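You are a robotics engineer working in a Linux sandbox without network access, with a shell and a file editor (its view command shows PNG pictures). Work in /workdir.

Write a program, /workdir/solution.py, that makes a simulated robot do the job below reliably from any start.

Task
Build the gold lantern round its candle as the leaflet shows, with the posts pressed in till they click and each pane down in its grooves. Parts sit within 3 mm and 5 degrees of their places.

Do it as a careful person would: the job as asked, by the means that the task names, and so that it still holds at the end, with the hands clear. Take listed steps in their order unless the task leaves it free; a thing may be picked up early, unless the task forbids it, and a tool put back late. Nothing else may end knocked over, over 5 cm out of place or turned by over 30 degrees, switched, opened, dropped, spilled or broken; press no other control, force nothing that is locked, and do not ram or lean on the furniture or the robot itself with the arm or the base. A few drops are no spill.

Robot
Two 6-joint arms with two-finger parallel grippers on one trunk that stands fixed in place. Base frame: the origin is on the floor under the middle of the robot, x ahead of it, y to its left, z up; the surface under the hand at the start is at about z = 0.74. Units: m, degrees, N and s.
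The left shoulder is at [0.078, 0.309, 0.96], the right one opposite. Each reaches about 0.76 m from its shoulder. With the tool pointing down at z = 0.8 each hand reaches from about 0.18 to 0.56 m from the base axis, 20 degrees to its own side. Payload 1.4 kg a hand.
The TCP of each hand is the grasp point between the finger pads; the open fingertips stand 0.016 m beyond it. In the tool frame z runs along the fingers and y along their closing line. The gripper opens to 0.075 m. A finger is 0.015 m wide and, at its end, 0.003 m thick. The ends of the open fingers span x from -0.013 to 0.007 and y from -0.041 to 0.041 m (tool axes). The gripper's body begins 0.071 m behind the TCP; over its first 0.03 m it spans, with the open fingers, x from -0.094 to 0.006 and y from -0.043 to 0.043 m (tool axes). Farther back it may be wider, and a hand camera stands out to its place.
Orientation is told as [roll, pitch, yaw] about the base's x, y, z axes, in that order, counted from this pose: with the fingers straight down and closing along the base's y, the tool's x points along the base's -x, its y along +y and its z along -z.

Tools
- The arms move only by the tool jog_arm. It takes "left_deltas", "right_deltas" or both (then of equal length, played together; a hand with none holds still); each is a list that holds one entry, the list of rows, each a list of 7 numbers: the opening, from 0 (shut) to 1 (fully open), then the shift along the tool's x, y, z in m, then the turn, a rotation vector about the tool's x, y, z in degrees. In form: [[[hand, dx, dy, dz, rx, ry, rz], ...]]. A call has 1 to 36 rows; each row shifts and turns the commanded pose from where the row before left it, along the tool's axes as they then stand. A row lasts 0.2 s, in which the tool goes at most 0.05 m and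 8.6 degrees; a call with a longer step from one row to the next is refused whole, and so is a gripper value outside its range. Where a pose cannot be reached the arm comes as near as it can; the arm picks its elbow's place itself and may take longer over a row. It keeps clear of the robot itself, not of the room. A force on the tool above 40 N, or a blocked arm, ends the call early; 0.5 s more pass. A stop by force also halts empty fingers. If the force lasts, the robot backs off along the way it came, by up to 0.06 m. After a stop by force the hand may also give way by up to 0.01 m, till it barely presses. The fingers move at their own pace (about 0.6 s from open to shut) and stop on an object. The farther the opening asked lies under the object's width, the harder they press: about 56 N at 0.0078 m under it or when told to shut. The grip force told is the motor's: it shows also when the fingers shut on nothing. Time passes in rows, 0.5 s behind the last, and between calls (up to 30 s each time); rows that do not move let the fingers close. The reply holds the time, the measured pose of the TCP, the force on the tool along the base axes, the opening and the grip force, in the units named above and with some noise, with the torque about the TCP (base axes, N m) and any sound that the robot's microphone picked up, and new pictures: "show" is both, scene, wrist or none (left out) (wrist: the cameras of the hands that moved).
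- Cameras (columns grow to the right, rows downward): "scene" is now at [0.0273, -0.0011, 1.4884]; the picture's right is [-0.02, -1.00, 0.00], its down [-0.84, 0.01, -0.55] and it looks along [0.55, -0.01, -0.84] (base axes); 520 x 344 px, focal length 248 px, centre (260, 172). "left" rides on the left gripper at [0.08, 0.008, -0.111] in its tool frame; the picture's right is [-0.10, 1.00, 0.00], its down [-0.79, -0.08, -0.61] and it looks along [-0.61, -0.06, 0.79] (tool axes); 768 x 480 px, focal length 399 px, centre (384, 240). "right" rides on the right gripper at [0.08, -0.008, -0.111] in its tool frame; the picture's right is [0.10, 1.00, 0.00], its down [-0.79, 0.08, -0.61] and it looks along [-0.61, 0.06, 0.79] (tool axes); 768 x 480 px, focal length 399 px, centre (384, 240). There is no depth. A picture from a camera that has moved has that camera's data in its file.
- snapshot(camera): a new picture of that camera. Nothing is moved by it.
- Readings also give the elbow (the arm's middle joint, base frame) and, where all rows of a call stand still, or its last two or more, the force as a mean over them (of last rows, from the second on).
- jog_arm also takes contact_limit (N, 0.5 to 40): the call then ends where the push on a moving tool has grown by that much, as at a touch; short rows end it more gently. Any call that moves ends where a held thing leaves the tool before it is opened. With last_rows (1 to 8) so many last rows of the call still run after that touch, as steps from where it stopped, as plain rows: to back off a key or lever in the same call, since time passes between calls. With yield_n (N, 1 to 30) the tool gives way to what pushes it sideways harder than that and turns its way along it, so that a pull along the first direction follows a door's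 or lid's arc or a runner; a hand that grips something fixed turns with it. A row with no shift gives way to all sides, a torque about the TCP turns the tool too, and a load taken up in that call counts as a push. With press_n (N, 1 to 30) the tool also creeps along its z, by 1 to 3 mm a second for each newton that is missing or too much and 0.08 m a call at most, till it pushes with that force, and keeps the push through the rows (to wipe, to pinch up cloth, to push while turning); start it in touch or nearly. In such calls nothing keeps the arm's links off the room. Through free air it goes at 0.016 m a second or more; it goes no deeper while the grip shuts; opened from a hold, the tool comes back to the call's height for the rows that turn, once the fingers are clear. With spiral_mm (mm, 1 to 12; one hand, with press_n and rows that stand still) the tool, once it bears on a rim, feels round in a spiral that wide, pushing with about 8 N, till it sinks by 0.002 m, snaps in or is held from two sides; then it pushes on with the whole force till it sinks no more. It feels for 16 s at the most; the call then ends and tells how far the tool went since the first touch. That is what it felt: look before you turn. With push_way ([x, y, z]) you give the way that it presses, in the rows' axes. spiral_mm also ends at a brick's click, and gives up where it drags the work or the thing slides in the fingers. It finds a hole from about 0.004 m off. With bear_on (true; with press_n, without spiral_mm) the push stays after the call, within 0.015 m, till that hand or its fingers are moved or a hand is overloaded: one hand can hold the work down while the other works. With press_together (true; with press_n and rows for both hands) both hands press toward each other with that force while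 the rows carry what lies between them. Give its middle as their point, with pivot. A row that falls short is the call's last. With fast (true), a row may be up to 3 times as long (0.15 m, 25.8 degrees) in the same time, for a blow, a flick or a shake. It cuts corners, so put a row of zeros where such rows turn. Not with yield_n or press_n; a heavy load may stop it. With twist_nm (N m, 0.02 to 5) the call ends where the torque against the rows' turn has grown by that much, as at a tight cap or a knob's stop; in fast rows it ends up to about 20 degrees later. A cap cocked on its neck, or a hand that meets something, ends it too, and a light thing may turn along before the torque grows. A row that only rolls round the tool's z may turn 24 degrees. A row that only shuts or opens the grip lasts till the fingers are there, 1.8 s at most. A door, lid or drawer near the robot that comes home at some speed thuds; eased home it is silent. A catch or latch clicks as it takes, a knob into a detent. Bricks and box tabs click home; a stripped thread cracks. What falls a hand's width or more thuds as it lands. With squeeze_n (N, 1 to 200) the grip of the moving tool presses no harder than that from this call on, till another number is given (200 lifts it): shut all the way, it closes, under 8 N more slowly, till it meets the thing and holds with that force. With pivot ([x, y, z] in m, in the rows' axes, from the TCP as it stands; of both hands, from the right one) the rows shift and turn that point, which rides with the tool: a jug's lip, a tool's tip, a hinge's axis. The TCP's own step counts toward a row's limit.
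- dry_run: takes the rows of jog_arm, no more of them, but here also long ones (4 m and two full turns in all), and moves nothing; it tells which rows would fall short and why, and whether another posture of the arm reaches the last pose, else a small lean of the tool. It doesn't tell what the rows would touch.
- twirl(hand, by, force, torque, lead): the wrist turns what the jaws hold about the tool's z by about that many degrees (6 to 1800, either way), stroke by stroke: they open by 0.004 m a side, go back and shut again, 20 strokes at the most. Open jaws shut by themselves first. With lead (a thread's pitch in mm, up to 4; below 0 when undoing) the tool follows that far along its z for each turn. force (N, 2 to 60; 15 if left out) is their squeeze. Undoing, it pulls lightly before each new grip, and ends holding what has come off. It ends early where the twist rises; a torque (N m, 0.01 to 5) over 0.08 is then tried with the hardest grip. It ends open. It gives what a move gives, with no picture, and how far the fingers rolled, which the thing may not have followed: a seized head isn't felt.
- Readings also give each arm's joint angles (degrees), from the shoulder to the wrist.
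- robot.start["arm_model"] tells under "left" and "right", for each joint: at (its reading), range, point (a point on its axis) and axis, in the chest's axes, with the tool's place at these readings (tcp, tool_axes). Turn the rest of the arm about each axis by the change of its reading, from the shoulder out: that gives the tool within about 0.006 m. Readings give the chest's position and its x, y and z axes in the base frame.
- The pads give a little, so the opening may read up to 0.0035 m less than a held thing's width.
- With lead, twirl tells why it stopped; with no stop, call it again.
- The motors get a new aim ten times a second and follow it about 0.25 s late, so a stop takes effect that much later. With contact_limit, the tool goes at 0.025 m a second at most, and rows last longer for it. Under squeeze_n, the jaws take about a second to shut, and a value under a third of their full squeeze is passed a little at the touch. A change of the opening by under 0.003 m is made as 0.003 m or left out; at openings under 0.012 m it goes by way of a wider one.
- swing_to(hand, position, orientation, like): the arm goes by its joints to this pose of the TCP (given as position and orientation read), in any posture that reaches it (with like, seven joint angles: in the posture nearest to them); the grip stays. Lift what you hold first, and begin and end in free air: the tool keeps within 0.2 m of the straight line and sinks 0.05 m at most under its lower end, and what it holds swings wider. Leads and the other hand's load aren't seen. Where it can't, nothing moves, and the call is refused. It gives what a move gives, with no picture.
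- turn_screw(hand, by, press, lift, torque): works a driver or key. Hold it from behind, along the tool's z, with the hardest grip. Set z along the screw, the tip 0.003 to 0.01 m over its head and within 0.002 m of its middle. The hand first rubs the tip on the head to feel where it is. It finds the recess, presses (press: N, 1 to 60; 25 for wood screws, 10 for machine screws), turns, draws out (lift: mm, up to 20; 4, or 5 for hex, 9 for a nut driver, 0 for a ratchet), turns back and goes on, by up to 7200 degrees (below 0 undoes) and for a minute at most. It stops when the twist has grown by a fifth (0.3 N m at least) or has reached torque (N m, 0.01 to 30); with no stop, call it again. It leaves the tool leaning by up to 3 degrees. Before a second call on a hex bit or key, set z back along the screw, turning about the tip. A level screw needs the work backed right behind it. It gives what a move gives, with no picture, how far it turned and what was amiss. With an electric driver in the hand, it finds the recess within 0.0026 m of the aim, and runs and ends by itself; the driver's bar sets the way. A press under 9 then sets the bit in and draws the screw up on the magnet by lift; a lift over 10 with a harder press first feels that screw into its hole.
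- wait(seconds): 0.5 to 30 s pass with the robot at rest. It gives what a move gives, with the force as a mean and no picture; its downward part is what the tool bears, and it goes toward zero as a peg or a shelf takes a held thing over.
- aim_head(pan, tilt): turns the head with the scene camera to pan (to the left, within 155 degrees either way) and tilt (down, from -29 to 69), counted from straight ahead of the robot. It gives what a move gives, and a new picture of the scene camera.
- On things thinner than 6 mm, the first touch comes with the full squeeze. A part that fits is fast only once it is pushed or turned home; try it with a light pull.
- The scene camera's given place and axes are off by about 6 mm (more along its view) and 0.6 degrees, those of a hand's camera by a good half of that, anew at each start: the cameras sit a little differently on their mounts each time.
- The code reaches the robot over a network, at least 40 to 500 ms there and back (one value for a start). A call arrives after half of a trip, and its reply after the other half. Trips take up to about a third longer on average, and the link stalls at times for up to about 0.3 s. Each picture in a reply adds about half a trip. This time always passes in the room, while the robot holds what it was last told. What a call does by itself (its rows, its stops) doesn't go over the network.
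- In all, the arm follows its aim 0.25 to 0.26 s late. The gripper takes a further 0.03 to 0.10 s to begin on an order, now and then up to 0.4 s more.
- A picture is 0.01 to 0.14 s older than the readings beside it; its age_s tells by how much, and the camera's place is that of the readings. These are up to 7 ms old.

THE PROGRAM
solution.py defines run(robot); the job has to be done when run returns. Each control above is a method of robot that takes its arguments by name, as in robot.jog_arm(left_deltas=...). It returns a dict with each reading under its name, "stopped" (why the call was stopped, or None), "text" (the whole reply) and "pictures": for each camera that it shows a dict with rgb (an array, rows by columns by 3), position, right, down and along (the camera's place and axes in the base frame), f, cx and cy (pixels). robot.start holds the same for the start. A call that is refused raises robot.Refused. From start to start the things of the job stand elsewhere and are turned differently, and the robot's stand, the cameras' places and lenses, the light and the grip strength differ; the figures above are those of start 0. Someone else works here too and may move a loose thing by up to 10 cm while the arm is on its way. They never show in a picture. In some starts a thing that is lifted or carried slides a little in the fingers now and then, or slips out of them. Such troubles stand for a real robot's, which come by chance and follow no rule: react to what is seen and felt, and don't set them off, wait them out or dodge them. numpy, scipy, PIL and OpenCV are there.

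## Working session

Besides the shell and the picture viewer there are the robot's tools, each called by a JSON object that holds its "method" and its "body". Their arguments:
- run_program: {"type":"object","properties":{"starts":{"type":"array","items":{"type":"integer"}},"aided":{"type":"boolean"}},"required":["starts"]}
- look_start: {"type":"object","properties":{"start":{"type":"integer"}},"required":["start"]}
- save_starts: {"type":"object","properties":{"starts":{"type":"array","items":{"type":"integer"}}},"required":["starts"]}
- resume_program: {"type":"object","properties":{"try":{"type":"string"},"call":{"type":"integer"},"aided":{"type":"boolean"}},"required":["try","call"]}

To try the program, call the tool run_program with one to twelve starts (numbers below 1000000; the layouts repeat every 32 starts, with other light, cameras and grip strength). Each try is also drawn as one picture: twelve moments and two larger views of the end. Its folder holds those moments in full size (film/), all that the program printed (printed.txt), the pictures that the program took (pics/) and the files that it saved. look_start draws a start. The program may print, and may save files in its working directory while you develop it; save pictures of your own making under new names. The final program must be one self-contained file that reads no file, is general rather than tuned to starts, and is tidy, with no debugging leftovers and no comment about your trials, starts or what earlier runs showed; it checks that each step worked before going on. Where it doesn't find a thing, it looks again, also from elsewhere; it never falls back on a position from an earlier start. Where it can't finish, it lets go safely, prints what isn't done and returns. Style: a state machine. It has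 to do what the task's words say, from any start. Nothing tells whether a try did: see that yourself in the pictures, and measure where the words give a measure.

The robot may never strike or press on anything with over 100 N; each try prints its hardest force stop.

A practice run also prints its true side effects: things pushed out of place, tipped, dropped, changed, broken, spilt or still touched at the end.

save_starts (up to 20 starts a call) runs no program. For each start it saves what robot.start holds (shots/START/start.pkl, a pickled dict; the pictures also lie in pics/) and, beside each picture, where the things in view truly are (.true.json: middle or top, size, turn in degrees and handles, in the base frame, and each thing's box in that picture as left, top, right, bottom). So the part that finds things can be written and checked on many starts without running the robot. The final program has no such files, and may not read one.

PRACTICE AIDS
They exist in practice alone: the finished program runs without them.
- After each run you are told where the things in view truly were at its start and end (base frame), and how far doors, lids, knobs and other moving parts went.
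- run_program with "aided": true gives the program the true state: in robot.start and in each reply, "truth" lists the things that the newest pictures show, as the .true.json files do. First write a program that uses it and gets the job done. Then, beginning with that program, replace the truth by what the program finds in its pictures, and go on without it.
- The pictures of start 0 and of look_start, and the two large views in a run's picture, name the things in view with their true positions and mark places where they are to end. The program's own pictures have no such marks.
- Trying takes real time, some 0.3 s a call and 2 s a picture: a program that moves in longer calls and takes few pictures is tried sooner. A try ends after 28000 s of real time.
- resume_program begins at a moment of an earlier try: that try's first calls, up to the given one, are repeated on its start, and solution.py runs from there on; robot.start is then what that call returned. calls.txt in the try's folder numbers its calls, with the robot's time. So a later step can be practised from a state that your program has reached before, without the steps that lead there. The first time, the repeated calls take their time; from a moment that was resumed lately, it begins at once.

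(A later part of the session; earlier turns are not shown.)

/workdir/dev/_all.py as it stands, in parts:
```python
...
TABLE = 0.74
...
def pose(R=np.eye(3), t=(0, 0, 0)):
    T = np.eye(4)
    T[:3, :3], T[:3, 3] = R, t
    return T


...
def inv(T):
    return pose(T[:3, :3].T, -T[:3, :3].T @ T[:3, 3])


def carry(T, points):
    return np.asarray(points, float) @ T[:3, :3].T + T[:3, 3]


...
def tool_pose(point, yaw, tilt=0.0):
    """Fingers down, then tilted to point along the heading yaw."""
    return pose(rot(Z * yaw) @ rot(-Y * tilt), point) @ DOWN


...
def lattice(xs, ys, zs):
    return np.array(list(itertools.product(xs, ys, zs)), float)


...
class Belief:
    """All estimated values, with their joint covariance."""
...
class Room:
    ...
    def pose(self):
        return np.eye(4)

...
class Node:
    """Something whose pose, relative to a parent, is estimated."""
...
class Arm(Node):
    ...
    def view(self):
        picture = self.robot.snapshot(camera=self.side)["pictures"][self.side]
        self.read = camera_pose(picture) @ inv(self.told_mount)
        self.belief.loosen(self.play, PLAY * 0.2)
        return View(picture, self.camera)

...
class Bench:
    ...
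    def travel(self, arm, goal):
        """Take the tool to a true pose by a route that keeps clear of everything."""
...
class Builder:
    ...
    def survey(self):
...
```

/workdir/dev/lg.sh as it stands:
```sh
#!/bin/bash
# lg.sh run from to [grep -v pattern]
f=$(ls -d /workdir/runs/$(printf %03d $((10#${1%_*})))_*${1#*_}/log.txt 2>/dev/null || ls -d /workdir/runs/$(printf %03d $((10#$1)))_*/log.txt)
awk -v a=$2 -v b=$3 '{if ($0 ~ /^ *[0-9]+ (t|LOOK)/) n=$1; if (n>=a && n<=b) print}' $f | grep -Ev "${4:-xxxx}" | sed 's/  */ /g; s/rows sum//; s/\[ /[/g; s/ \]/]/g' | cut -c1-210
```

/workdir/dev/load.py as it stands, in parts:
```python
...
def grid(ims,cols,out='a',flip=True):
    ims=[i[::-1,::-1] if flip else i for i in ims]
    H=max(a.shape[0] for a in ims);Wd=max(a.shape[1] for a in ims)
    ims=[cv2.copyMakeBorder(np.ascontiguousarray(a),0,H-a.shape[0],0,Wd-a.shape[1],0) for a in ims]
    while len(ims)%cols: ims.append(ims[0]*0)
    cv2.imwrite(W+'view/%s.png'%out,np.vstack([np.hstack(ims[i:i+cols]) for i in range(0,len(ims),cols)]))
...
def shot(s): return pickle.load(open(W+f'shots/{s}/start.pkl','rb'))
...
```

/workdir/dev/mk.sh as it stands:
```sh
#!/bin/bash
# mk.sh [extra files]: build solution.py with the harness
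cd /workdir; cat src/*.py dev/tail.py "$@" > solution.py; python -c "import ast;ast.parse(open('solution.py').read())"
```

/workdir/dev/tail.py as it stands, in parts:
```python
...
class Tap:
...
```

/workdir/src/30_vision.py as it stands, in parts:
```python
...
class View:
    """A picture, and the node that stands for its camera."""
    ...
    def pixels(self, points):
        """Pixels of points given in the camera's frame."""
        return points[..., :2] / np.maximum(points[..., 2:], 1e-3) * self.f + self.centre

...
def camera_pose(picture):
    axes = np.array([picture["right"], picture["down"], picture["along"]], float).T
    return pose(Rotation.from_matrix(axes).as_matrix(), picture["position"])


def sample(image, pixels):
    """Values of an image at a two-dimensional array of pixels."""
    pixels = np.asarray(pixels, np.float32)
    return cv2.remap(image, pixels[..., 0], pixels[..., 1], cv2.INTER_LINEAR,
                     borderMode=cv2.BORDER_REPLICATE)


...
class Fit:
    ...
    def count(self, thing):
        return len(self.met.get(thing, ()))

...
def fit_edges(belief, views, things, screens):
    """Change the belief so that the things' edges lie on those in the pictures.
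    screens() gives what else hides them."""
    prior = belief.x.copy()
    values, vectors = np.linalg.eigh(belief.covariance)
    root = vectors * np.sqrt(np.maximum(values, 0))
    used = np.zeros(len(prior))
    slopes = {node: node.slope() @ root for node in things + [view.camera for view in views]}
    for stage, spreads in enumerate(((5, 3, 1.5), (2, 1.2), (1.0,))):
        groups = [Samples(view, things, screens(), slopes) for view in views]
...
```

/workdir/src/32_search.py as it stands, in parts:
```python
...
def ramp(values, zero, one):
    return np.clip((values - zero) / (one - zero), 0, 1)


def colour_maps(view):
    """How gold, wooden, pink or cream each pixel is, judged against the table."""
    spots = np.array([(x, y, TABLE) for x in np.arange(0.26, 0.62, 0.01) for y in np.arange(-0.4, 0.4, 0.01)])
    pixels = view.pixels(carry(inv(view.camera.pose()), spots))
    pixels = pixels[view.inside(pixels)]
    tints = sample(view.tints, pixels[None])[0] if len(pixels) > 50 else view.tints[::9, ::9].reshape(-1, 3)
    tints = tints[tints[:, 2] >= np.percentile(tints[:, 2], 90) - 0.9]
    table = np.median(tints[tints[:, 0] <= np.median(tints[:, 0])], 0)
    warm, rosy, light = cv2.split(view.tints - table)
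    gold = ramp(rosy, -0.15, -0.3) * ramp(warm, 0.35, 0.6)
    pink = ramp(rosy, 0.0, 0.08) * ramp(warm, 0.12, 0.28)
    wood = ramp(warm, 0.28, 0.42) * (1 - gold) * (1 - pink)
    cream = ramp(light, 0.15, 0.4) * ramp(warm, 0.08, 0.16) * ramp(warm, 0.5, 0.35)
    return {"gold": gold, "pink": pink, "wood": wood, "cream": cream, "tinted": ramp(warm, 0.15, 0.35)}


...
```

```bash
cd /workdir; bash dev/lg.sh 019_start0 35 43 'miss'; echo; bash dev/lg.sh 019_start2 57 67 'miss'; echo;  bash dev/lg.sh 019_start5 0 58 'miss|settle' | cut -c1-170
```

```text
 35 t59.4 l 1  [-0.7 -0.2 -0.] at [466.8 77.2 790.5] F [-0.7, 0.5, 0.8] op 0.0749 
 settle 2 calls, left [0.34 -0.73 1.08 -0.05 0.01 -0.16]
 36 t61.5 l 2  [0. 0. 0.] at [466.8 77.5 790.4] F [-0.4, 0.0, 0.6] op 0.0391 
 37 t62.9 l 3  [-6. -1.2 -21.4] at [466.2 77.1 807.5] F [3.5, -2.1, -1.5] op 0.0391 
 settle 1 calls, left [1.27 -0.27 2.56 -0.12 0.19 0.29]
 38 LOOK l roof:44/0.77 postB:69/1.00 candle:60/0.75 post0:35/1.00 post3:97/1.00 0.1s
 39 t64.8 l 12  [129.1 -129.4 -63.3] at [396.4 35.6 855.8] F [1.1, -0.5, 0.8] op 0.0 stopped in row 5 (left hand): the held thing left the tool; the commanded pose is now the measured one ['stopped in row 5 (le
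 39 t TROUBLE Trouble('the left arm did not get there: stopped in row 5 (left hand): the held thing left the tool; the commanded pose is now the measured one')
 39 t STATE recover
 40 t66.2 l 2  [0. 0. 0.] at [396.5 36. 855.4] F [0.5, 0.7, 0.7] op 0.0201 
 40 t STATE survey
 41 t69.9 l 15  [61.1 391.3 -186.2] at [268.2 401.4 1025.1] F [-0.7, -0.2, -0.8] op 0.0201 
 43 LOOK s base:130/0.82 roof:54/0.98 postB:62/1.00 paneB:70/1.00 post0:28/0.75 post1:29/0.72 post2:29/0.76 post3:31/0.61 pane0:54/0.81 pane1:59/0.93 pane2:65/0.82 pane3:63/0.84 0.1s
 43 t TROUBLE Trouble('the candle is not found')

 57 LOOK l postB:56/1.00 paneB:1/1.00 post0:127/0.94 post1:129/0.96 post2:131/0.82 post3:119/1.00 0.1s
 58 t77.2 l 1  [0.1 -0.4 6.5] at [555.7 89.6 853.9] F [-1.4, 1.3, -0.6] op 0.0415 
 settle 1 calls, left [0.4 0.27 -0.29 0.09 -0.04 -0.05]
 59 t78.9 l 2  [0. 0. 0.] at [556.2 89.2 853.2] F [-0.3, -0.4, -0.1] op 0.0174 
 60 t80.3 l 4  [-11.3 2.3 -27.8] at [555.4 90.2 876.5] F [-0.9, 0.0, -0.6] op 0.0174 
 settle 1 calls, left [2.08 0.28 2.19 -0.03 0.43 0.02]
 61 LOOK l postB:38/1.00 paneB:5/1.00 post0:132/0.92 post1:136/0.94 post2:109/0.85 post3:135/0.99 0.1s
 62 t84.8 r 17  [-61. -363.3 -174.7] at [276.5 -400.6 1032.1] F [0.8, 1.0, -0.7] op 0.075 
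 63 t93.5 l 36  [-140. -170.7 -142.9] at [475.6 -54.6 1029.2] F [-1.3, 0.0, -0.7] op 0.0 stopped in row 36 (left hand): the held thing left the tool; the commanded pose is now the measured one ['heard: thud', '
 63 t TROUBLE Trouble('the left arm did not get there: stopped in row 36 (left hand): the held thing left the tool; the commanded pose is now the measured one')
 63 t STATE recover
 64 t94.7 l 2  [0. 0. 0.] at [476. -54.1 1029.1] F [0.0, -0.2, -0.7] op 0.0199 
 64 t STATE survey
 65 t100.2 l 24  [414.2 320.7 -174.8] at [275.9 401.7 1027.2] F [1.8, 0.8, 1.6] op 0.0199 
 67 LOOK s base:88/0.88 roof:49/1.00 postB:49/0.88 paneB:47/0.87 candle:9/1.00 post0:19/0.89 post1:19/0.89 post3:21/0.90 pane0:34/0.82 pane1:33/0.91 pane2:36/0.78 pane3:38/0.82 0.1s
 67 t TROUBLE Trouble('the post is not found')

 0 t STATE survey
 1 t3.1 l 11  [-10.1 245.2 -31.4] at [271.5 401.1 1031.1] F [0.7, 0.5, 0.3] op 0.0749 
 2 t6.4 r 12  [-1.4 -281.4 -55.5] at [272.4 -399.1 1032.] F [0.1, 0.2, 0.3] op 0.0749 
 5 LOOK l base:28/0.71 roof:55/0.96 postB:121/1.00 post0:97/0.97 post1:77/0.92 post2:121/0.79 post3:126/0.91 0.2s
 6 LOOK r paneB:98/0.99 candle:25/1.00 pane0:175/0.87 pane1:57/0.82 pane2:29/0.93 pane3:22/0.95 0.1s
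 6 t STATE site_base
 6 t STATE set_candle
 7 t22.3 r 13  [11.2 277.9 207.5] at [361.8 -136.1 839.8] F [0.9, -0.4, 0.9] op 0.0749 
 8 LOOK r base:243/0.96 roof:5/0.00 postB:38/0.95 paneB:41/0.98 candle:89/0.90 post3:46/1.00 pane0:56/0.93 0.1s
 9 t24.5 r 3  [-5.8 -5.8 15.5] at [368. -143.2 825.] F [-0.1, -0.3, 0.2] op 0.0749 
 10 t26.4 r 5  [-2.7 0.9 34.1] at [379.2 -142.4 793.9] F [-0.5, 0.5, 0.7] op 0.0749 
 11 LOOK r base:160/0.97 postB:18/0.94 paneB:33/0.94 candle:90/0.86 pane0:47/0.94 0.1s
 12 t28.4 r 2  [-1.1 -1. 6.8] at [379.9 -143.2 786.] F [-1.4, -1.2, 0.3] op 0.0749 
 13 t29.4 r 1  [-0.6 -0.3 -0.1] at [381.2 -143.8 786.1] F [-0.2, -1.0, -0.7] op 0.0749 
 14 t31.7 r 2  [0. 0. 0.] at [381.3 -143.9 786.2] F [0.4, 0.0, 0.9] op 0.0388 
 15 t33.2 r 3  [-5. 1.1 -21.7] at [380.6 -144. 803.8] F [-0.6, 0.0, -1.5] op 0.0388 
 16 LOOK r base:225/0.95 postB:17/0.94 paneB:56/0.96 candle:62/0.87 pane0:139/0.80 pane1:31/0.68 0.1s
 17 t36.7 r 9  [-49.9 145.4 -24.1] at [443.6 -5. 836.3] F [-1.4, -0.9, -0.7] op 0.0388 
 18 LOOK r base:171/0.92 roof:20/0.70 postB:54/1.00 paneB:64/1.00 candle:60/0.82 post2:5/1.00 post3:98/0.97 pane1:17/0.59 pane2:67/0.67 pane3:102/0.65 0.1s
 19 t38.8 r 2  [5.4 1. 7.6] at [440.5 -2.8 828.5] F [-0.7, 0.2, -0.5] op 0.0388 
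 20 LOOK r base:175/0.94 roof:22/0.73 postB:56/0.95 paneB:63/1.00 candle:62/0.81 post2:7/1.00 post3:99/0.99 pane1:12/0.58 pane2:58/0.62 pane3:98/0.67 0.1s
 21 t40.5 r 1  [1.6 0.1 5.2] at [439.6 -2.8 822.5] F [0.3, 0.4, -0.9] op 0.0388 
 22 t41.6 r 1  [1.3 0.3 6.4] at [439.8 -2.6 816.6] F [-2.0, -2.3, 0.0] op 0.0388 
 23 t42.7 r 1  [1. 0.1 4.5] at [440.1 -2.7 813.1] F [0.4, 1.0, -0.7] op 0.0388 
 24 t43.8 r 1  [1. 0.1 3.7] at [441.2 -3.7 809.3] F [2.4, 2.0, -0.1] op 0.0388 
 25 LOOK r base:181/0.93 roof:22/1.00 postB:50/0.98 paneB:58/1.00 candle:39/0.79 post3:82/1.00 pane1:3/0.67 pane2:40/0.68 pane3:89/0.69 0.1s
 26 t46.0 r 2  [0. 0. 0.] at [440.5 -2.3 809.5] F [-1.2, 0.0, 0.3] op 0.0749 
 27 t48.0 r 5  [2. -3.4 -56.3] at [425.8 -3.7 858.1] F [-0.2, 0.1, -0.5] op 0.0749 
 28 LOOK r base:185/0.90 roof:29/1.00 postB:62/1.00 paneB:59/0.98 candle:66/0.97 post2:42/0.98 post3:124/0.98 pane0:5/0.80 pane1:45/0.69 pane2:88/0.72 pane3:30/0.60 0.2s
 LEFT candle right [0.73 0.57 -0.28 0.12 -0.14 -0.13] [-0.28 0.08 -0.14 -0.1 -0.32 0.]
 28 t STATE site_base
 29 t60.7 r 28  [5. -61.3 44.6] at [449.4 -22. 815.6] F [-2.8, -0.3, 0.5] op 0.0749 
 30 LOOK r base:188/0.94 roof:67/0.66 postB:61/0.98 candle:64/0.80 post2:8/0.75 post3:55/0.89 0.1s
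 31 t62.8 r 3  [0.9 -3.2 14.6] at [449.2 -16.8 802.6] F [-0.9, -1.6, -0.1] op 0.0749 
 32 t64.3 r 3  [0.1 -1.7 19.9] at [448.4 -8.5 786.] F [-0.6, -1.0, 0.2] op 0.0749 
 33 LOOK r base:192/0.96 roof:35/0.83 postB:44/0.98 candle:66/0.80 post0:1/1.00 post1:2/0.00 post2:3/0.33 post3:40/0.93 0.1s
 34 t66.2 r 2  [-1.5 1.1 8.2] at [445. -5.1 779.7] F [1.3, 0.9, 0.7] op 0.0749 
 35 t67.3 r 1  [0.2 0.6 0.9] at [444.4 -5.8 778.2] F [-0.2, 0.2, 0.5] op 0.0749 
 36 t69.0 r 2  [0. 0. 0.] at [443. -6.2 778.3] F [2.0, 0.4, 0.2] op 0.0479 
 37 t71.4 r 7  [-20.7 -7.9 -33.4] at [439.9 -9.6 783.3] F [-0.8, -0.5, -8.6] op 0.0479 
 38 t72.5 r 1  [-1.7 -1.5 -1.4] at [441.6 -8.3 786.] F [1.0, 0.9, -7.8] op 0.0479 
 39 LOOK r base:176/0.97 roof:2/0.50 postB:89/0.99 candle:65/0.85 post0:31/0.90 post1:33/0.61 post2:39/0.67 post3:89/0.91 0.1s
 40 t75.5 r 7  [12.2 44.9 3.9] at [397.8 -31.9 783.4] F [-0.4, 0.2, -7.8] op 0.0479 
 41 t77.8 r 7  [19. 42.6 -0.1] at [356.9 -56.7 781.] F [2.4, 1.1, -7.8] op 0.0479 
 42 t80.2 r 7  [23.8 40. -4.5] at [314.4 -80.1 780.5] F [-1.2, -2.2, -6.2] op 0.0479 
 43 t82.6 r 7  [29.6 35.4 -8.1] at [274.7 -104.7 778.6] F [1.1, 0.6, -9.1] op 0.0479 
 44 LOOK r base:177/0.95 roof:10/0.60 postB:10/1.00 candle:64/0.83 0.1s
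 45 t84.3 r 1  [0.5 0.2 2.3] at [276.2 -103.4 778.6] F [-0.8, -0.6, -7.2] op 0.0479 
 46 t85.4 r 1  [2.5 0.5 4.1] at [274.3 -103.2 774.3] F [0.0, -0.9, -6.4] op 0.0479 
 47 t86.6 r 1  [1.9 -0.4 3.1] at [274.9 -102.9 773.4] F [-0.8, -2.2, -1.3] op 0.0479 
 48 t87.9 r 2  [20. 10.8 0.9] at [274.7 -104. 773.2] F [2.3, 0.4, -1.1] op 0.0479 
 49 t89.4 r 2  [0. 0. 0.] at [271.4 -102.7 774.4] F [-1.5, -1.1, 2.7] op 0.0749 
 50 t91.4 r 4  [2. 5.9 -40.7] at [263.2 -118.7 811.4] F [-1.5, 0.2, -0.2] op 0.0749 ['heard: thud, thud, thud'] 
 51 LOOK r roof:88/0.94 postB:11/1.00 MISSING ['base', 'candle'] 0.2s
 52 LOOK r roof:86/0.95 postB:11/1.00 MISSING ['base', 'candle'] 0.2s
 52 t TROUBLE Trouble('the base is not seen where it should be')
 52 t STATE recover
 53 t94.0 r 1  [-1.4 1.5 0.1] at [266.8 -117.2 812.] F [-2.1, 0.0, -0.2] op 0.0749 
 54 t95.3 r 2  [0.2 0.9 -10.5] at [264.7 -121.7 820.2] F [0.2, 1.7, -1.5] op 0.0749 
 55 t96.8 r 3  [-0.7 0.5 -19.4] at [265.2 -127.5 838.9] F [-0.6, 0.4, 0.6] op 0.0749 
 55 t STATE survey
 56 t102.5 r 23  [77.7 -198.1 -229.4] at [262.1 -389.7 1021.7] F [0.5, 1.0, 0.0] op 0.0749 
 58 LOOK s roof:55/0.96 postB:62/0.98 paneB:47/0.72 candle:24/0.46 post0:28/0.86 post1:25/0.80 post2:23/0.87 post3:23/0.91 pane0:47/0.89 pane1:37/0.89 pane2:30/0.83 pane3
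 58 t TROUBLE Trouble('the base is not found')
```

View /workdir/runs/019_start5/film.png

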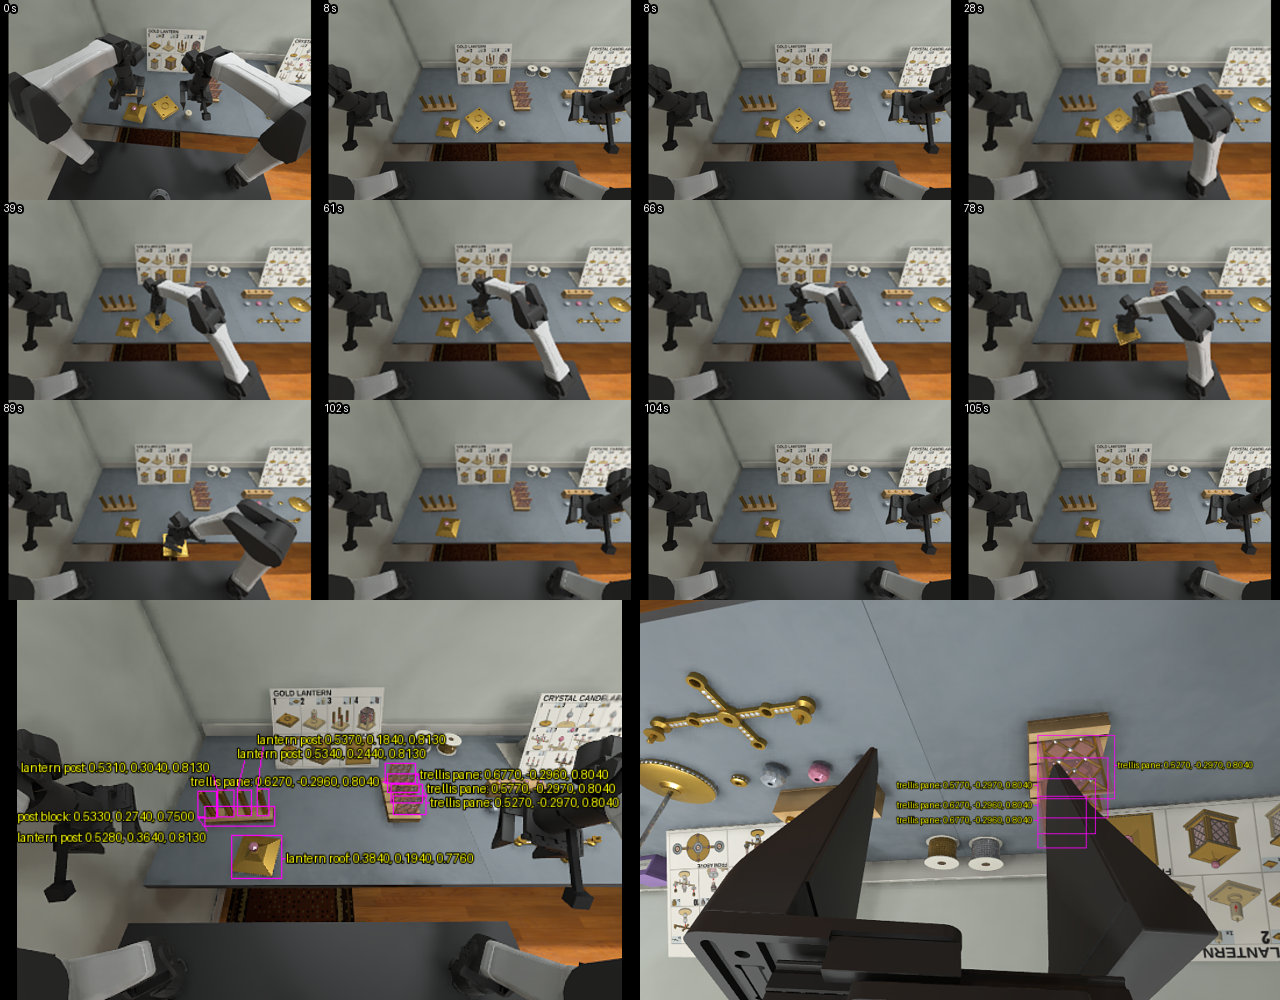

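```bash
cd /workdir; bash dev/lg.sh 019_start1 62 88 'xxx' | cut -c1-190; echo; grep -h "out of reach" runs/019_start*/log.txt | grep -v TROUBLE | sed 's/  */ /g' | cut -c1-420; bash dev/lg.sh 019_start7 0 14 'miss|settle' | cut -c1-190
```

```text
 62 t87.0 l 1  [-1.4 -0.5 -1.3] at [645.6 363.9 879.8] F [5.0, 0.6, -0.4] op 0.0174 
 miss [-0.01 1.57 -0.5] [-0.21 0.08 0.04] lead [0.47 -1.49 1.94]
 settle 2 calls, left [0.09 1.89 0.52 0.15 0.09 -0.14]
 63 LOOK l postB:23/1.00 post0:110/0.96 post1:131/0.97 post2:135/0.96 post3:9/1.00 0.1s
 64 t94.7 l 31  [247.4 -459.7 -123.2] at [373.3 -109.9 879.7] F [-2.0, 3.9, -1.5] op 0.0174 
 65 LOOK l base:16/1.00 postB:76/1.00 paneB:63/0.78 candle:11/1.00 post0:111/0.95 post1:22/1.00 post2:123/0.98 post3:120/0.99 pane0:107/0.90 pane1:75/0.77 pane2:73/0.71 pane3:72/0.79 0.1s
 66 t99.6 r 19  [-159.2 -4.8 179.2] at [411.1 -249.1 907.] F [-1.8, -0.7, -1.4] op 0.0749 
 67 LOOK r base:216/0.76 roof:40/0.72 postB:70/0.97 paneB:1/1.00 candle:51/0.90 post0:84/0.58 post1:25/0.96 post2:73/0.81 post3:116/0.76 pane0:143/0.85 pane1:85/0.94 pane2:12/0.92 0.2s
 68 t101.0 l 1  [3.2 0.6 4.3] at [371.8 -109.7 873.3] F [-1.4, 4.1, -0.1] op 0.0174 
 miss [-1.82 0.47 1.65] [-0.31 0.51 0.07] lead [0.5 -0.48 -0.84]
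 70 LOOK l r base:238/0.79 roof:41/0.76 postB:148/0.99 paneB:67/0.81 candle:67/0.91 post0:186/0.81 post1:52/0.96 post2:194/0.93 post3:233/0.88 pane0:250/0.84 pane1:155/0.88 pane2:83/0.72 pan
 71 t102.5 l 1  [1.7 -0.1 3.7] at [372.7 -110.1 869.1] F [1.0, -0.9, -0.7] op 0.0174 
 miss [-0.15 -0.1 0.77] [-0.2 0.03 0.12] lead [0.56 -0.58 -1.24]
 72 t103.3 l 1  [1.5 -0.1 2.5] at [373.4 -110.1 867.6] F [0.2, 0.5, -0.3] op 0.0174 
 miss [0.55 -0.32 1.72] [-0.37 0.03 0.12] lead [0.25 -0.71 -2.13]
 73 t104.2 l 1  [0.7 -0.1 0.6] at [373.4 -110.6 867.] F [0.3, -0.2, -0.4] op 0.0174 
 miss [0.74 -0.79 1.12] [-0.36 -0.07 0.12] lead [-0.07 -0.59 -2.73]
 74 t105.2 l 1  [0.6 0.1 0.3] at [372.9 -109.9 864.4] F [-0.6, 0.3, -0.7] op 0.0174 
 miss [0.07 0.85 -1.47] [0.25 0.05 -0.31] lead [-0.09 -0.79 -1.96]
 75 t106.0 l 1  [-0.4 -0.3 -0.7] at [372.6 -110.4 864.4] F [-2.0, 3.6, -1.1] op 0.0174 
 miss [-0.29 0.52 -1.46] [0.32 0.13 0.13] lead [-0.06 -0.81 -1.19]
 76 t106.9 l 1  [-0.4 -0. -0.7] at [372.8 -109.8 863.2] F [0.6, -0.7, -1.1] op 0.0174 
 miss [-0.08 1.03 -2.69] [0.24 0.13 0.18] lead [-0.13 -1.13 0.19]
 77 t107.7 l 1  [-0.6 -0.3 -1.2] at [372.5 -109.7 863.6] F [0.4, 0.1, -0.2] op 0.0174 
 miss [-0.36 1.28 -2.3] [0.33 0.13 0.13] lead [-0.07 -1.51 1.38]
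 78 t108.6 l 1  [-0.7 -0.4 -1.] at [373.2 -110. 863.4] F [-0.7, 1.9, -1.6] op 0.0174 
 miss [0.61 1. -2.51] [0.34 -0.06 -0.16] lead [-0.31 -1.73 2.69]
 79 t109.4 l 1  [-0.5 -0.2 -1.3] at [372.1 -111. 864.5] F [0.3, -0.6, -1.6] op 0.0174 
 miss [-0.62 -0.38 -1.47] [0.09 0.03 -0.21] lead [-0.01 -1.47 3.43]
 settle 8 calls, left [0.34 -0.64 -1.47 -0.03 0.09 -0.21]
 80 t110.2 l 1  [1.2 0.3 2.5] at [372.8 -110.9 863.7] F [1.4, -3.8, -0.1] op 0.0174 
 miss [0.23 -0.51 1.21] [-0.07 -0.06 -0.21] lead [-0.05 -1.27 2.82]
 81 t111.1 l 1  [2.4 0.2 3.9] at [372.7 -110.6 861.3] F [2.5, -1.7, -0.8] op 0.0174 
 miss [0.47 -0.17 2.82] [-0.07 -0.26 -0.22] lead [-0.02 -1.25 1.4]
 82 t112.1 l 1  [2.8 0.1 4.6] at [372.3 -111. 857.5] F [1.6, -3.9, 0.0] op 0.0174 
 miss [0.14 -0.67 3.02] [-0.16 -0.28 0.03] lead [0.16 -1.05 -0.12]
 83 t113.0 l 1  [2.2 0.2 3.9] at [372.5 -110.2 852.5] F [1.0, -0.5, 1.5] op 0.0174 
 miss [0.36 0.04 1.] [-0.24 -0.28 0.08] lead [0.2 -1.26 -0.64]
 84 t114.2 l 7  [32. 18.5 21.4] at [372.6 -110. 852.1] F [-0.4, -0.1, 1.9] op 0.0174 ['left hand out of reach, approached as far as the arm can: row 3 (row 3: the arm would meet the other ar
 85 t115.1 l 1  [-2.2 -1.3 -1.8] at [372.2 -110. 852.4] F [-0.7, 1.3, 2.3] op 0.0174 
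 85 t TROUBLE Trouble('the post did not click')
 85 t STATE recover
 86 t116.3 l 3  [-10.3 -0. -17.1] at [373. -109.5 861.5] F [0.4, -1.7, -2.4] op 0.0174 
 miss [0.15 0.62 -10.96] [0.08 0.4 0.16] lead [-0.4 -0.25 5.5]
 87 t117.8 l 4  [-13. -0.6 -22.] at [369.9 -105. 884.9] F [0.7, 0.1, -1.8] op 0.0174 
 miss [-4.53 7.36 -7.53] [1.54 1.4 -0.05] lead [0.65 -2.66 9.58]
 88 t118.6 r 1  [3.2 -1.8 -0.5] at [412.7 -250. 906.5] F [-0.2, -0.4, -0.7] op 0.0749 
 88 t STATE survey

 84 t114.2 l 7 rows sum [32. 18.5 21.4] at [ 372.6 -110. 852.1] F [-0.4, -0.1, 1.9] op 0.0174 ['left hand out of reach, approached as far as the arm can: row 3 (row 3: the arm would meet the other arm; short by 0.005 m and 1.0 degrees)'] 
 110 t149.9 l 9 rows sum [39. 22.5 24.9] at [ 371.2 -110.7 851.9] F [0.8, -2.5, 4.6] op 0.0174 ['left hand out of reach, approached as far as the arm can: row 5 (row 5: the arm would meet the other arm; short by 0.005 m and 1.0 degrees)'] 
 347 t490.0 l 30 rows sum [ 163. -463.8 -46.5] at [ 130.5 27.9 1025.5] F [0.7, 1.2, -0.2] op 0.075 ["left hand out of reach, approached as far as the arm can: row 21 (row 21: the arm would meet the robot's body; short by 0.012 m and 2.0 degrees)", 'the left forearm leant on something, up to 10 N'] 
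 112 t183.6 r 30 rows sum [ 132.6 56. -214.3] at [ 123.6 -261.1 965.1] F [0.0, 1.5, 0.2] op 0.0749 ["right hand out of reach, approached as far as the arm can: row 30 (row 30: the arm would meet the robot's body; short by 0.006 m and 1.0 degrees)"] 
 123 t211.1 r 13 rows sum [174.7 146.7 23.1] at [ 131.2 -264.4 969.9] F [1.1, -1.1, 0.9] op 0.0749 ["right hand out of reach, approached as far as the arm can: row 11 (row 11: the arm would meet the robot's body; short by 0.008 m and 2.0 degrees)"] 
 134 t237.7 r 13 rows sum [174.1 146.9 22.9] at [ 136.2 -262.7 971.7] F [-0.1, -0.6, 0.6] op 0.0749 ["right hand out of reach, approached as far as the arm can: row 11 (row 11: the arm would meet the robot's body; short by 0.013 m and 4.0 degrees)"] 
 146 t267.4 r 13 rows sum [174.3 146. 23. ] at [ 133. -262.9 971.6] F [1.2, -0.5, 0.5] op 0.0749 ["right hand out of reach, approached as far as the arm can: row 11 (row 11: the arm would meet the robot's body; short by 0.011 m and 3.0 degrees)"] 
 182 t250.8 r 36 rows sum [-32.5 366.9 -80.4] at [ 251.5 -140.5 963.3] F [1.1, 0.2, 0.2] op 0.0745 ['right hand out of reach, approached as far as the arm can: row 13 (row 13: the arm would meet the other arm; short by 0.011 m and 2.0 degrees)'] 
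 361 t496.8 l 34 rows sum [ 316.3 -415.5 -31.5] at [ 96.7 16.3 1088.8] F [0.6, 0.2, 0.5] op 0.0751 ["left hand out of reach, approached as far as the arm can: row 26 (row 26: the arm would meet the robot's body; short by 0.016 m and 2.0 degrees)"] 
 0 t STATE survey
 1 t1.9 l 6  [9.3 -21.6 -70.6] at [270.4 402.1 1030.5] F [-0.1, -0.1, 0.4] op 0.0751 
 2 t4.5 r 10  [-14.5 -232.9 -26.4] at [270.5 -400.7 1032.7] F [1.0, -0.4, 0.5] op 0.0751 
 5 LOOK l roof:47/0.89 postB:122/1.00 candle:13/0.92 post0:65/1.00 post1:113/0.92 post2:123/0.84 post3:123/0.83 0.2s
 6 LOOK r base:291/0.85 paneB:69/0.99 pane0:113/0.81 pane1:130/0.86 pane2:136/0.90 pane3:182/0.95 0.2s
 6 t STATE site_base
 7 t17.3 r 19  [-247.5 160.5 279.9] at [488.2 -170.1 823.1] F [-0.7, 0.3, -0.2] op 0.0751 
 8 LOOK r roof:70/0.84 postB:26/1.00 candle:11/0.82 post3:23/1.00 MISSING ['base'] 0.3s
 9 LOOK r roof:70/0.89 postB:27/1.00 candle:11/0.82 post3:23/1.00 MISSING ['base'] 0.3s
 9 t TROUBLE Trouble('the base is not seen where it should be')
 9 t STATE recover
 10 t19.0 l 1  [1.3 1.9 1.] at [269.9 403.1 1030.4] F [-0.3, -0.7, -1.3] op 0.0751 
 11 t19.8 r 1  [0.2 -0.7 -2.3] at [489.7 -170.1 824.7] F [-1.1, 0.3, 0.1] op 0.0751 
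 11 t STATE survey
 12 t24.2 r 19  [254.1 -141.7 -272.3] at [274.8 -399.1 1025.8] F [0.1, 1.1, -1.3] op 0.0751 
 14 LOOK s roof:64/0.94 postB:60/0.97 paneB:74/0.85 candle:23/0.96 post0:29/0.90 post1:27/0.89 post2:25/0.92 post3:21/0.81 pane0:48/0.71 pane1:46/0.76 pane2:47/0.72 pane3:50/0.78 MISSING ['b
```

```bash
cd /workdir/dev; ls ../shots | tr '\n' ' '; cat > t7.py <<'E'
from load import *
ims=[]
for s in range(32):
    p=shot(s)['pictures']['scene'];C=camera_pose(p);v=View(p,None)
    xs=np.arange(0.95,0.05,-0.005);ys=np.arange(0.8,-0.8,-0.005)
    g=np.stack(np.meshgrid(xs,ys,[TABLE],indexing='ij'),-1)[:,:,0]
    px=v.pixels(carry(inv(C),g));im=sample(p['rgb'],px)[...,::-1].copy()
    for x in(.15,.2,.25,.3):
        r=int((0.95-x)/.005);im[r,::6]=(0,255,255)
    cv2.putText(im,str(s),(3,14),0,.5,(0,255,255),1)
    ims.append(im)
grid(ims,5,flip=False)
E
python t7.py
```

```text
0 1 10 11 12 13 14 15 16 17 18 19 2 20 21 22 23 24 25 26 27 28 29 3 30 31 4 5 6 7 8 9 
```

View /workdir/view/a.png

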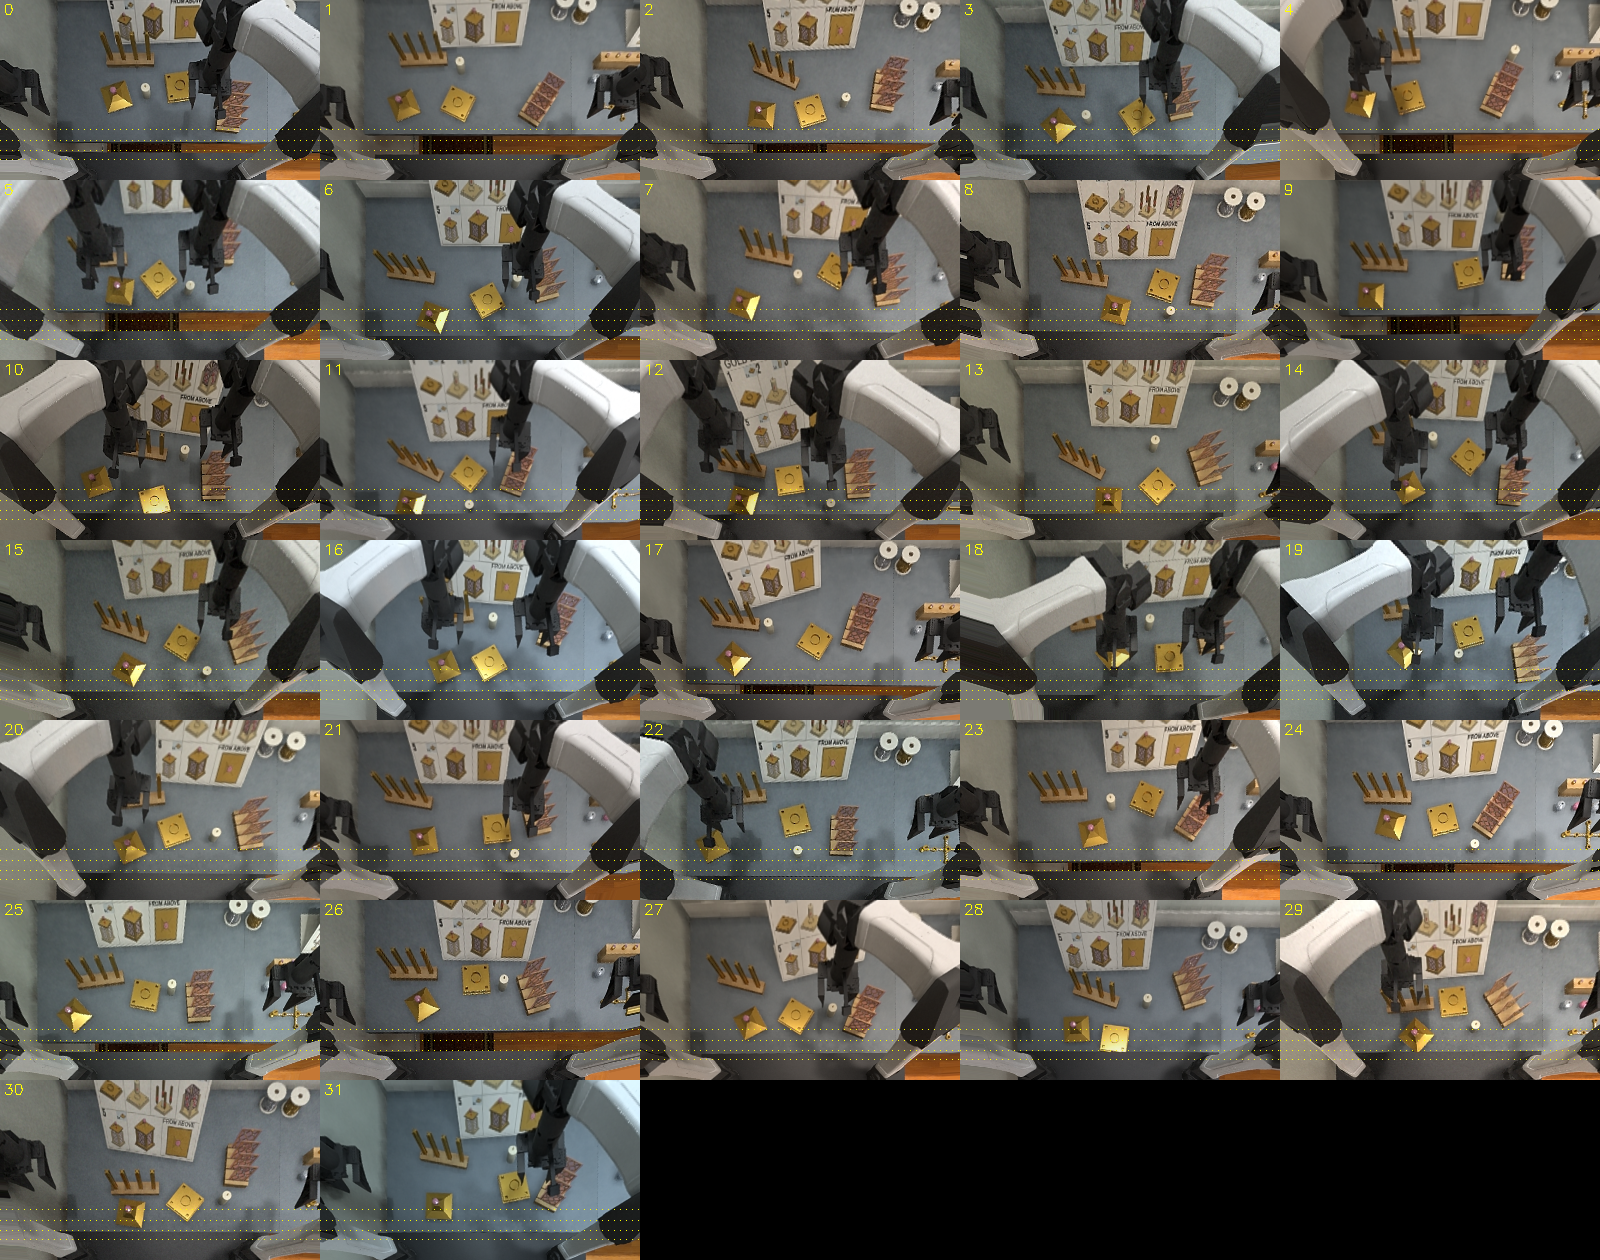

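```bash
cd /workdir; python - <<'E'
def sub(f,a,b):
    s=open(f).read();assert s.count(a)==1,(f,a,s.count(a));open(f,'w').write(s.replace(a,b))
sub('src/32_search.py','''    return {"gold": gold, "pink": pink, "wood": wood, "cream": cream, "tinted": ramp(warm, 0.15, 0.35)}
''','''    bare = ramp(np.abs(warm), 0.25, 0.15) * ramp(light, -0.9, -0.6)
    return {"gold": gold, "pink": pink, "wood": wood, "cream": cream, "tinted": ramp(warm, 0.15, 0.35), "bare": bare}


def table_edge(view):
    """How near the robot the table is seen to reach."""
    xs, ys = np.arange(0.36, 0.19, -0.003), np.arange(-0.4, 0.4, 0.005)
    spots = lattice(xs, ys, [TABLE]).reshape(len(xs), -1, 3)
    bare = sample(colour_maps(view)["bare"], view.pixels(carry(inv(view.camera.pose()), spots))).mean(1)
    return xs[np.append(bare[:-1] > 0.2, False).argmin()]
''')
E
cd dev; cat > t8.py <<'E'
from load import *
for s in range(32):
    p=shot(s)['pictures']['scene'];B=Belief();n=Node(B,np.zeros(6),camera_pose(p));v=View(p,n)
    xs, ys = np.arange(0.36, 0.19, -0.012), np.arange(-0.4, 0.4, 0.005)
    spots = lattice(xs, ys, [TABLE]).reshape(len(xs), -1, 3)
    bare = sample(colour_maps(v)["bare"], v.pixels(carry(inv(v.camera.pose()), spots))).mean(1)
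    print(s,round(table_edge(v),3),bare)
E
python t8.py
cat > x5.py <<'E'
def run(robot):
    robot=Tap(robot);b=Builder(robot);B=b.bench;b.survey()
    a=B.right
    print(robot.dry_run(right_deltas=[[[1,0.01,0,0,0,0,0]]]))
    print(robot.dry_run(right_deltas=[[[1,0.01,0,0,0,0,0],[1,0.2,0.05,0,0,0,0],[1,0.0,0,0.6,0,0,0]]]))
    B.travel(a,tool_pose((0.36,-0.22,1.12),60,10));a.view()
    B.travel(a,tool_pose((0.36,-0.22,1.2),100,70));a.view()
    robot.aim_head(pan=100,tilt=60);robot.aim_head(pan=150,tilt=69)
E
cd ..; bash dev/mk.sh dev/x5.py
```

```text
0 0.237 [0.86 0.84 0.84 0.84 0.84 0.84 0.93 1.   1.   1.   0.38 0.02 0.02 0.03 0.13]
1 0.276 [0.73 0.84 0.93 0.96 1.   1.   1.   0.04 0.   0.   0.   0.   0.   0.   0.  ]
2 0.234 [0.64 0.65 0.68 0.74 0.86 1.   1.   1.   1.   1.   0.88 0.04 0.01 0.01 0.05]
3 0.192 [0.45 0.51 0.59 0.63 0.67 0.73 0.79 0.85 0.91 0.94 0.97 1.   1.   1.   1.  ]
4 0.279 [0.97 1.   1.   1.   1.   1.   0.83 0.03 0.   0.01 0.01 0.   0.   0.01 0.01]
5 0.291 [0.79 0.82 0.84 0.95 1.   0.99 0.04 0.   0.   0.01 0.   0.   0.01 0.01 0.67]
6 0.192 [0.66 0.7  0.7  0.69 0.66 0.67 0.7  0.73 0.77 0.81 0.81 0.82 0.85 0.9  0.95]
7 0.192 [0.77 0.77 0.77 0.77 0.81 0.81 0.83 0.87 0.92 0.97 1.   1.   1.   1.   0.94]
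8 0.192 [0.67 0.68 0.73 0.77 0.8  0.79 0.79 0.78 0.82 0.84 0.9  0.96 1.   1.   0.87]
9 0.27 [0.85 0.85 0.85 0.85 0.86 1.   1.   0.46 0.   0.   0.   0.   0.   0.   0.  ]
10 0.192 [0.64 0.66 0.67 0.61 0.52 0.49 0.52 0.57 0.62 0.67 0.81 0.81 0.81 0.82 0.85]
11 0.192 [0.55 0.62 0.7  0.73 0.75 0.73 0.76 0.78 0.84 0.84 0.81 0.81 0.82 0.84 0.86]
12 0.192 [0.63 0.64 0.64 0.6  0.56 0.52 0.49 0.58 0.68 0.8  0.78 0.78 0.78 0.82 0.85]
13 0.192 [0.75 0.77 0.75 0.73 0.6  0.62 0.65 0.68 0.71 0.74 0.77 0.8  0.83 0.83 0.83]
14 0.192 [0.73 0.7  0.68 0.67 0.65 0.66 0.66 0.68 0.71 0.75 0.78 0.83 1.   1.   1.  ]
15 0.192 [0.76 0.77 0.77 0.8  0.77 0.75 0.76 0.77 0.83 0.88 0.92 0.95 0.99 1.   0.98]
16 0.192 [0.62 0.6  0.6  0.6  0.61 0.63 0.67 0.72 0.79 0.87 0.95 1.   1.   1.   0.97]
17 0.225 [0.78 0.81 0.83 0.84 0.87 0.9  0.93 0.96 1.   1.   1.   0.23 0.01 0.   0.01]
18 0.192 [0.62 0.66 0.68 0.71 0.75 0.8  0.94 0.99 1.   1.   1.   1.   1.   1.   1.  ]
19 0.192 [0.76 0.8  0.83 0.88 0.92 0.95 0.96 0.96 0.96 0.96 0.97 1.   1.   0.93 0.79]
20 0.192 [0.59 0.61 0.65 0.7  0.75 0.79 0.81 0.83 0.86 0.9  0.94 0.98 1.   1.   1.  ]
21 0.192 [0.65 0.64 0.71 0.83 0.83 0.81 0.8  0.9  0.96 0.99 1.   1.   1.   1.   0.99]
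22 0.192 [0.82 0.81 0.79 0.79 0.76 0.74 0.75 0.8  0.99 1.   1.   1.   1.   1.   1.  ]
23 0.243 [0.76 0.8  0.83 0.89 0.97 1.   1.   1.   1.   1.   0.01 0.01 0.02 0.02 0.79]
24 0.237 [0.91 0.99 0.98 0.99 0.96 0.97 1.   1.   1.   1.   0.76 0.04 0.02 0.02 0.1 ]
25 0.237 [0.78 0.8  0.93 0.98 0.99 1.   1.   1.   1.   1.   0.42 0.03 0.03 0.03 0.25]
26 0.291 [0.92 0.95 0.99 1.   1.   0.97 0.04 0.01 0.01 0.01 0.01 0.01 0.02 0.02 0.85]
27 0.192 [0.44 0.44 0.46 0.49 0.53 0.59 0.69 0.81 0.91 0.98 1.   1.   1.   1.   1.  ]
28 0.192 [0.83 0.83 0.82 0.7  0.66 0.66 0.65 0.65 0.65 0.65 0.76 0.82 0.82 0.82 0.74]
29 0.192 [0.82 0.83 0.81 0.82 0.83 0.81 0.79 0.77 0.78 0.81 0.84 0.87 0.9  0.93 0.95]
30 0.192 [0.68 0.57 0.57 0.6  0.63 0.67 0.69 0.72 0.75 0.78 0.82 0.84 0.93 1.   0.92]
31 0.192 [0.48 0.54 0.62 0.69 0.73 0.77 0.83 0.83 0.83 0.94 1.   1.   1.   1.   1.  ]
```

{"method": "run_program", "body": {"starts": [6], "aided": true}}

```text
start 6: the program crashed; ended at 13 s after 9 calls; force stops 0; side effects: none; picture: runs/020_start6/film.png
truly, at the start (base frame, m): lantern base middle [0.363, -0.038, 0.754], turned -152.0 degrees; lantern candle middle [0.444, -0.173, 0.78], turned 25.0 degrees; lantern roof middle [0.279, 0.23, 0.776], turned -21.0 degrees; trellis pane middle [0.381, -0.325, 0.804], turned -74.0 degrees; trellis pane middle [0.429, -0.312, 0.804], turned -74.0 degrees; trellis pane middle [0.477, -0.298, 0.804], turned -74.0 degrees; trellis pane middle [0.525, -0.285, 0.804], turned -74.0 degrees; lantern post middle [0.501, 0.422, 0.813], turned -98.0 degrees; lantern post middle [0.492, 0.363, 0.813], turned -98.0 degrees; lantern post middle [0.484, 0.303, 0.813], turned -98.0 degrees; lantern post middle [0.475, 0.244, 0.813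], turned -98.0 degrees; slotted block middle [0.453, -0.305, 0.753], turned -74.0 degrees; post block middle [0.488, 0.333, 0.75], turned -98.0 degrees
truly, at the end (base frame, m): lantern base middle [0.363, -0.038, 0.754], turned -152.0 degrees; lantern candle middle [0.444, -0.173, 0.78], turned 25.0 degrees; lantern roof middle [0.279, 0.23, 0.776], turned -21.0 degrees; trellis pane middle [0.381, -0.325, 0.804], turned -74.0 degrees; trellis pane middle [0.429, -0.312, 0.804], turned -74.0 degrees; trellis pane middle [0.477, -0.298, 0.804], turned -74.0 degrees; trellis pane middle [0.525, -0.285, 0.804], turned -74.0 degrees; lantern post middle [0.501, 0.422, 0.813], turned -98.0 degrees; lantern post middle [0.492, 0.363, 0.813], turned -98.0 degrees; lantern post middle [0.484, 0.303, 0.813], turned -98.0 degrees; lantern post middle [0.475, 0.244, 0.813], turned -98.0 degrees; slotted block middle [0.453, -0.305, 0.753], turned -74.0 degrees; post block middle [0.488, 0.333, 0.75], turned -98.0 degrees; large crystal ball middle [0.46, -0.575, 0.757], turned -90.0 degrees
0.74, 0.812]}, {'name': 'trellis pane', 'centre': [0.381, -0.325, 0.804], 'size': [0.085, 0.004, 0.117], 'yaw': -74.0, 'tilt': 0, 'foot_top_z': [0.746, 0.863]}, {'name': 'trellis pane', 'centre': [0.429, -0.312, 0.804], 'size': [0.085, 0.004, 0.117], 'yaw': -74.0, 'tilt': 0, 'foot_top_z': [0.746, 0.863]}, {'name': 'trellis pane', 'centre': [0.477, -0.298, 0.804], 'size': [0.085, 0.004, 0.117], 'yaw': -74.0, 'tilt': 0, 'foot_top_z': [0.746, 0.863]}, {'name': 'trellis pane', 'centre': [0.525, -0.285, 0.804], 'size': [0.085, 0.004, 0.117], 'yaw': -74.0, 'tilt': 0, 'foot_top_z': [0.746, 0.863]}, {'name': 'lantern post', 'centre': [0.501, 0.422, 0.813], 'size': [0.018, 0.018, 0.133], 'yaw':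 -98.0, 'tilt': 0, 'foot_top_z': [0.747, 0.88]}, {'name': 'lantern post', 'centre': [0.492, 0.363, 0.813], 'size': [0.018, 0.018, 0.133], 'yaw': -98.0, 'tilt': 0, 'foot_top_z': [0.747, 0.88]}, {'name': 'lantern post', 'centre': [0.484, 0.303, 0.813], 'size': [0.018, 0.018, 0.133], 'yaw': -98.0, 'tilt': 0, 'foot_top_z': [0.747, 0.88]}, {'name': 'lantern post', 'centre': [0.475, 0.244, 0.813], 'size': [0.018, 0.018, 0.133], 'yaw': -98.0, 'tilt': 0, 'foot_top_z': [0.747, 0.88]}, {'name': 'slotted block', 'centre': [0.453, -0.305, 0.753], 'size': [0.11, 0.19, 0.026], 'yaw': -74.0, 'tilt': 0, 'foot_top_z': [0.74, 0.766]}, {'name': 'post block', 'centre': [0.488, 0.333, 0.75], 'size': [0.23, 0.056, 0.02], 'yaw': -98.0, 'tilt': 0, 'foot_top_z': [0.74, 0.76]}, {'name': 'large crystal ball', 'centre': [0.46, -0.575, 0.757], 'size': [0.042, 0.04, 0.034], 'yaw': -90.0, 'tilt': 0, 'foot_top_z': [0.74, 0.774]}, {'name': 'crystal drop', 'centre': [0.54, -0.605, 0.776], 'size': [0.016, 0.016, 0.059], 'yaw': -90.0, 'tilt': 0, 'foot_top_z': [0.747, 0.806]}, {'name': 'small crystal ball', 'centre': [0.46, -0.66, 0.755], 'size': [0.036, 0.034, 0.03], 'yaw': -90.0, 'tilt': 0, 'foot_top_z': [0.74, 0.77]}], 'pictures': {}}
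Traceback (most recent call last):
  File "solution.py", line 1920, in run
    B.travel(a,tool_pose((0.36,-0.22,1.12),60,10));a.view()
    ~~~~~~~~^^^^^^^^^^^^^^^^^^^^^^^^^^^^^^^^^^^^^^
  File "solution.py", line 1179, in travel
    raise Trouble(f"the {arm.side} arm did not get there: {arm.halted}")
<run_path>.Trouble: the right arm did not get there: out of reach
```

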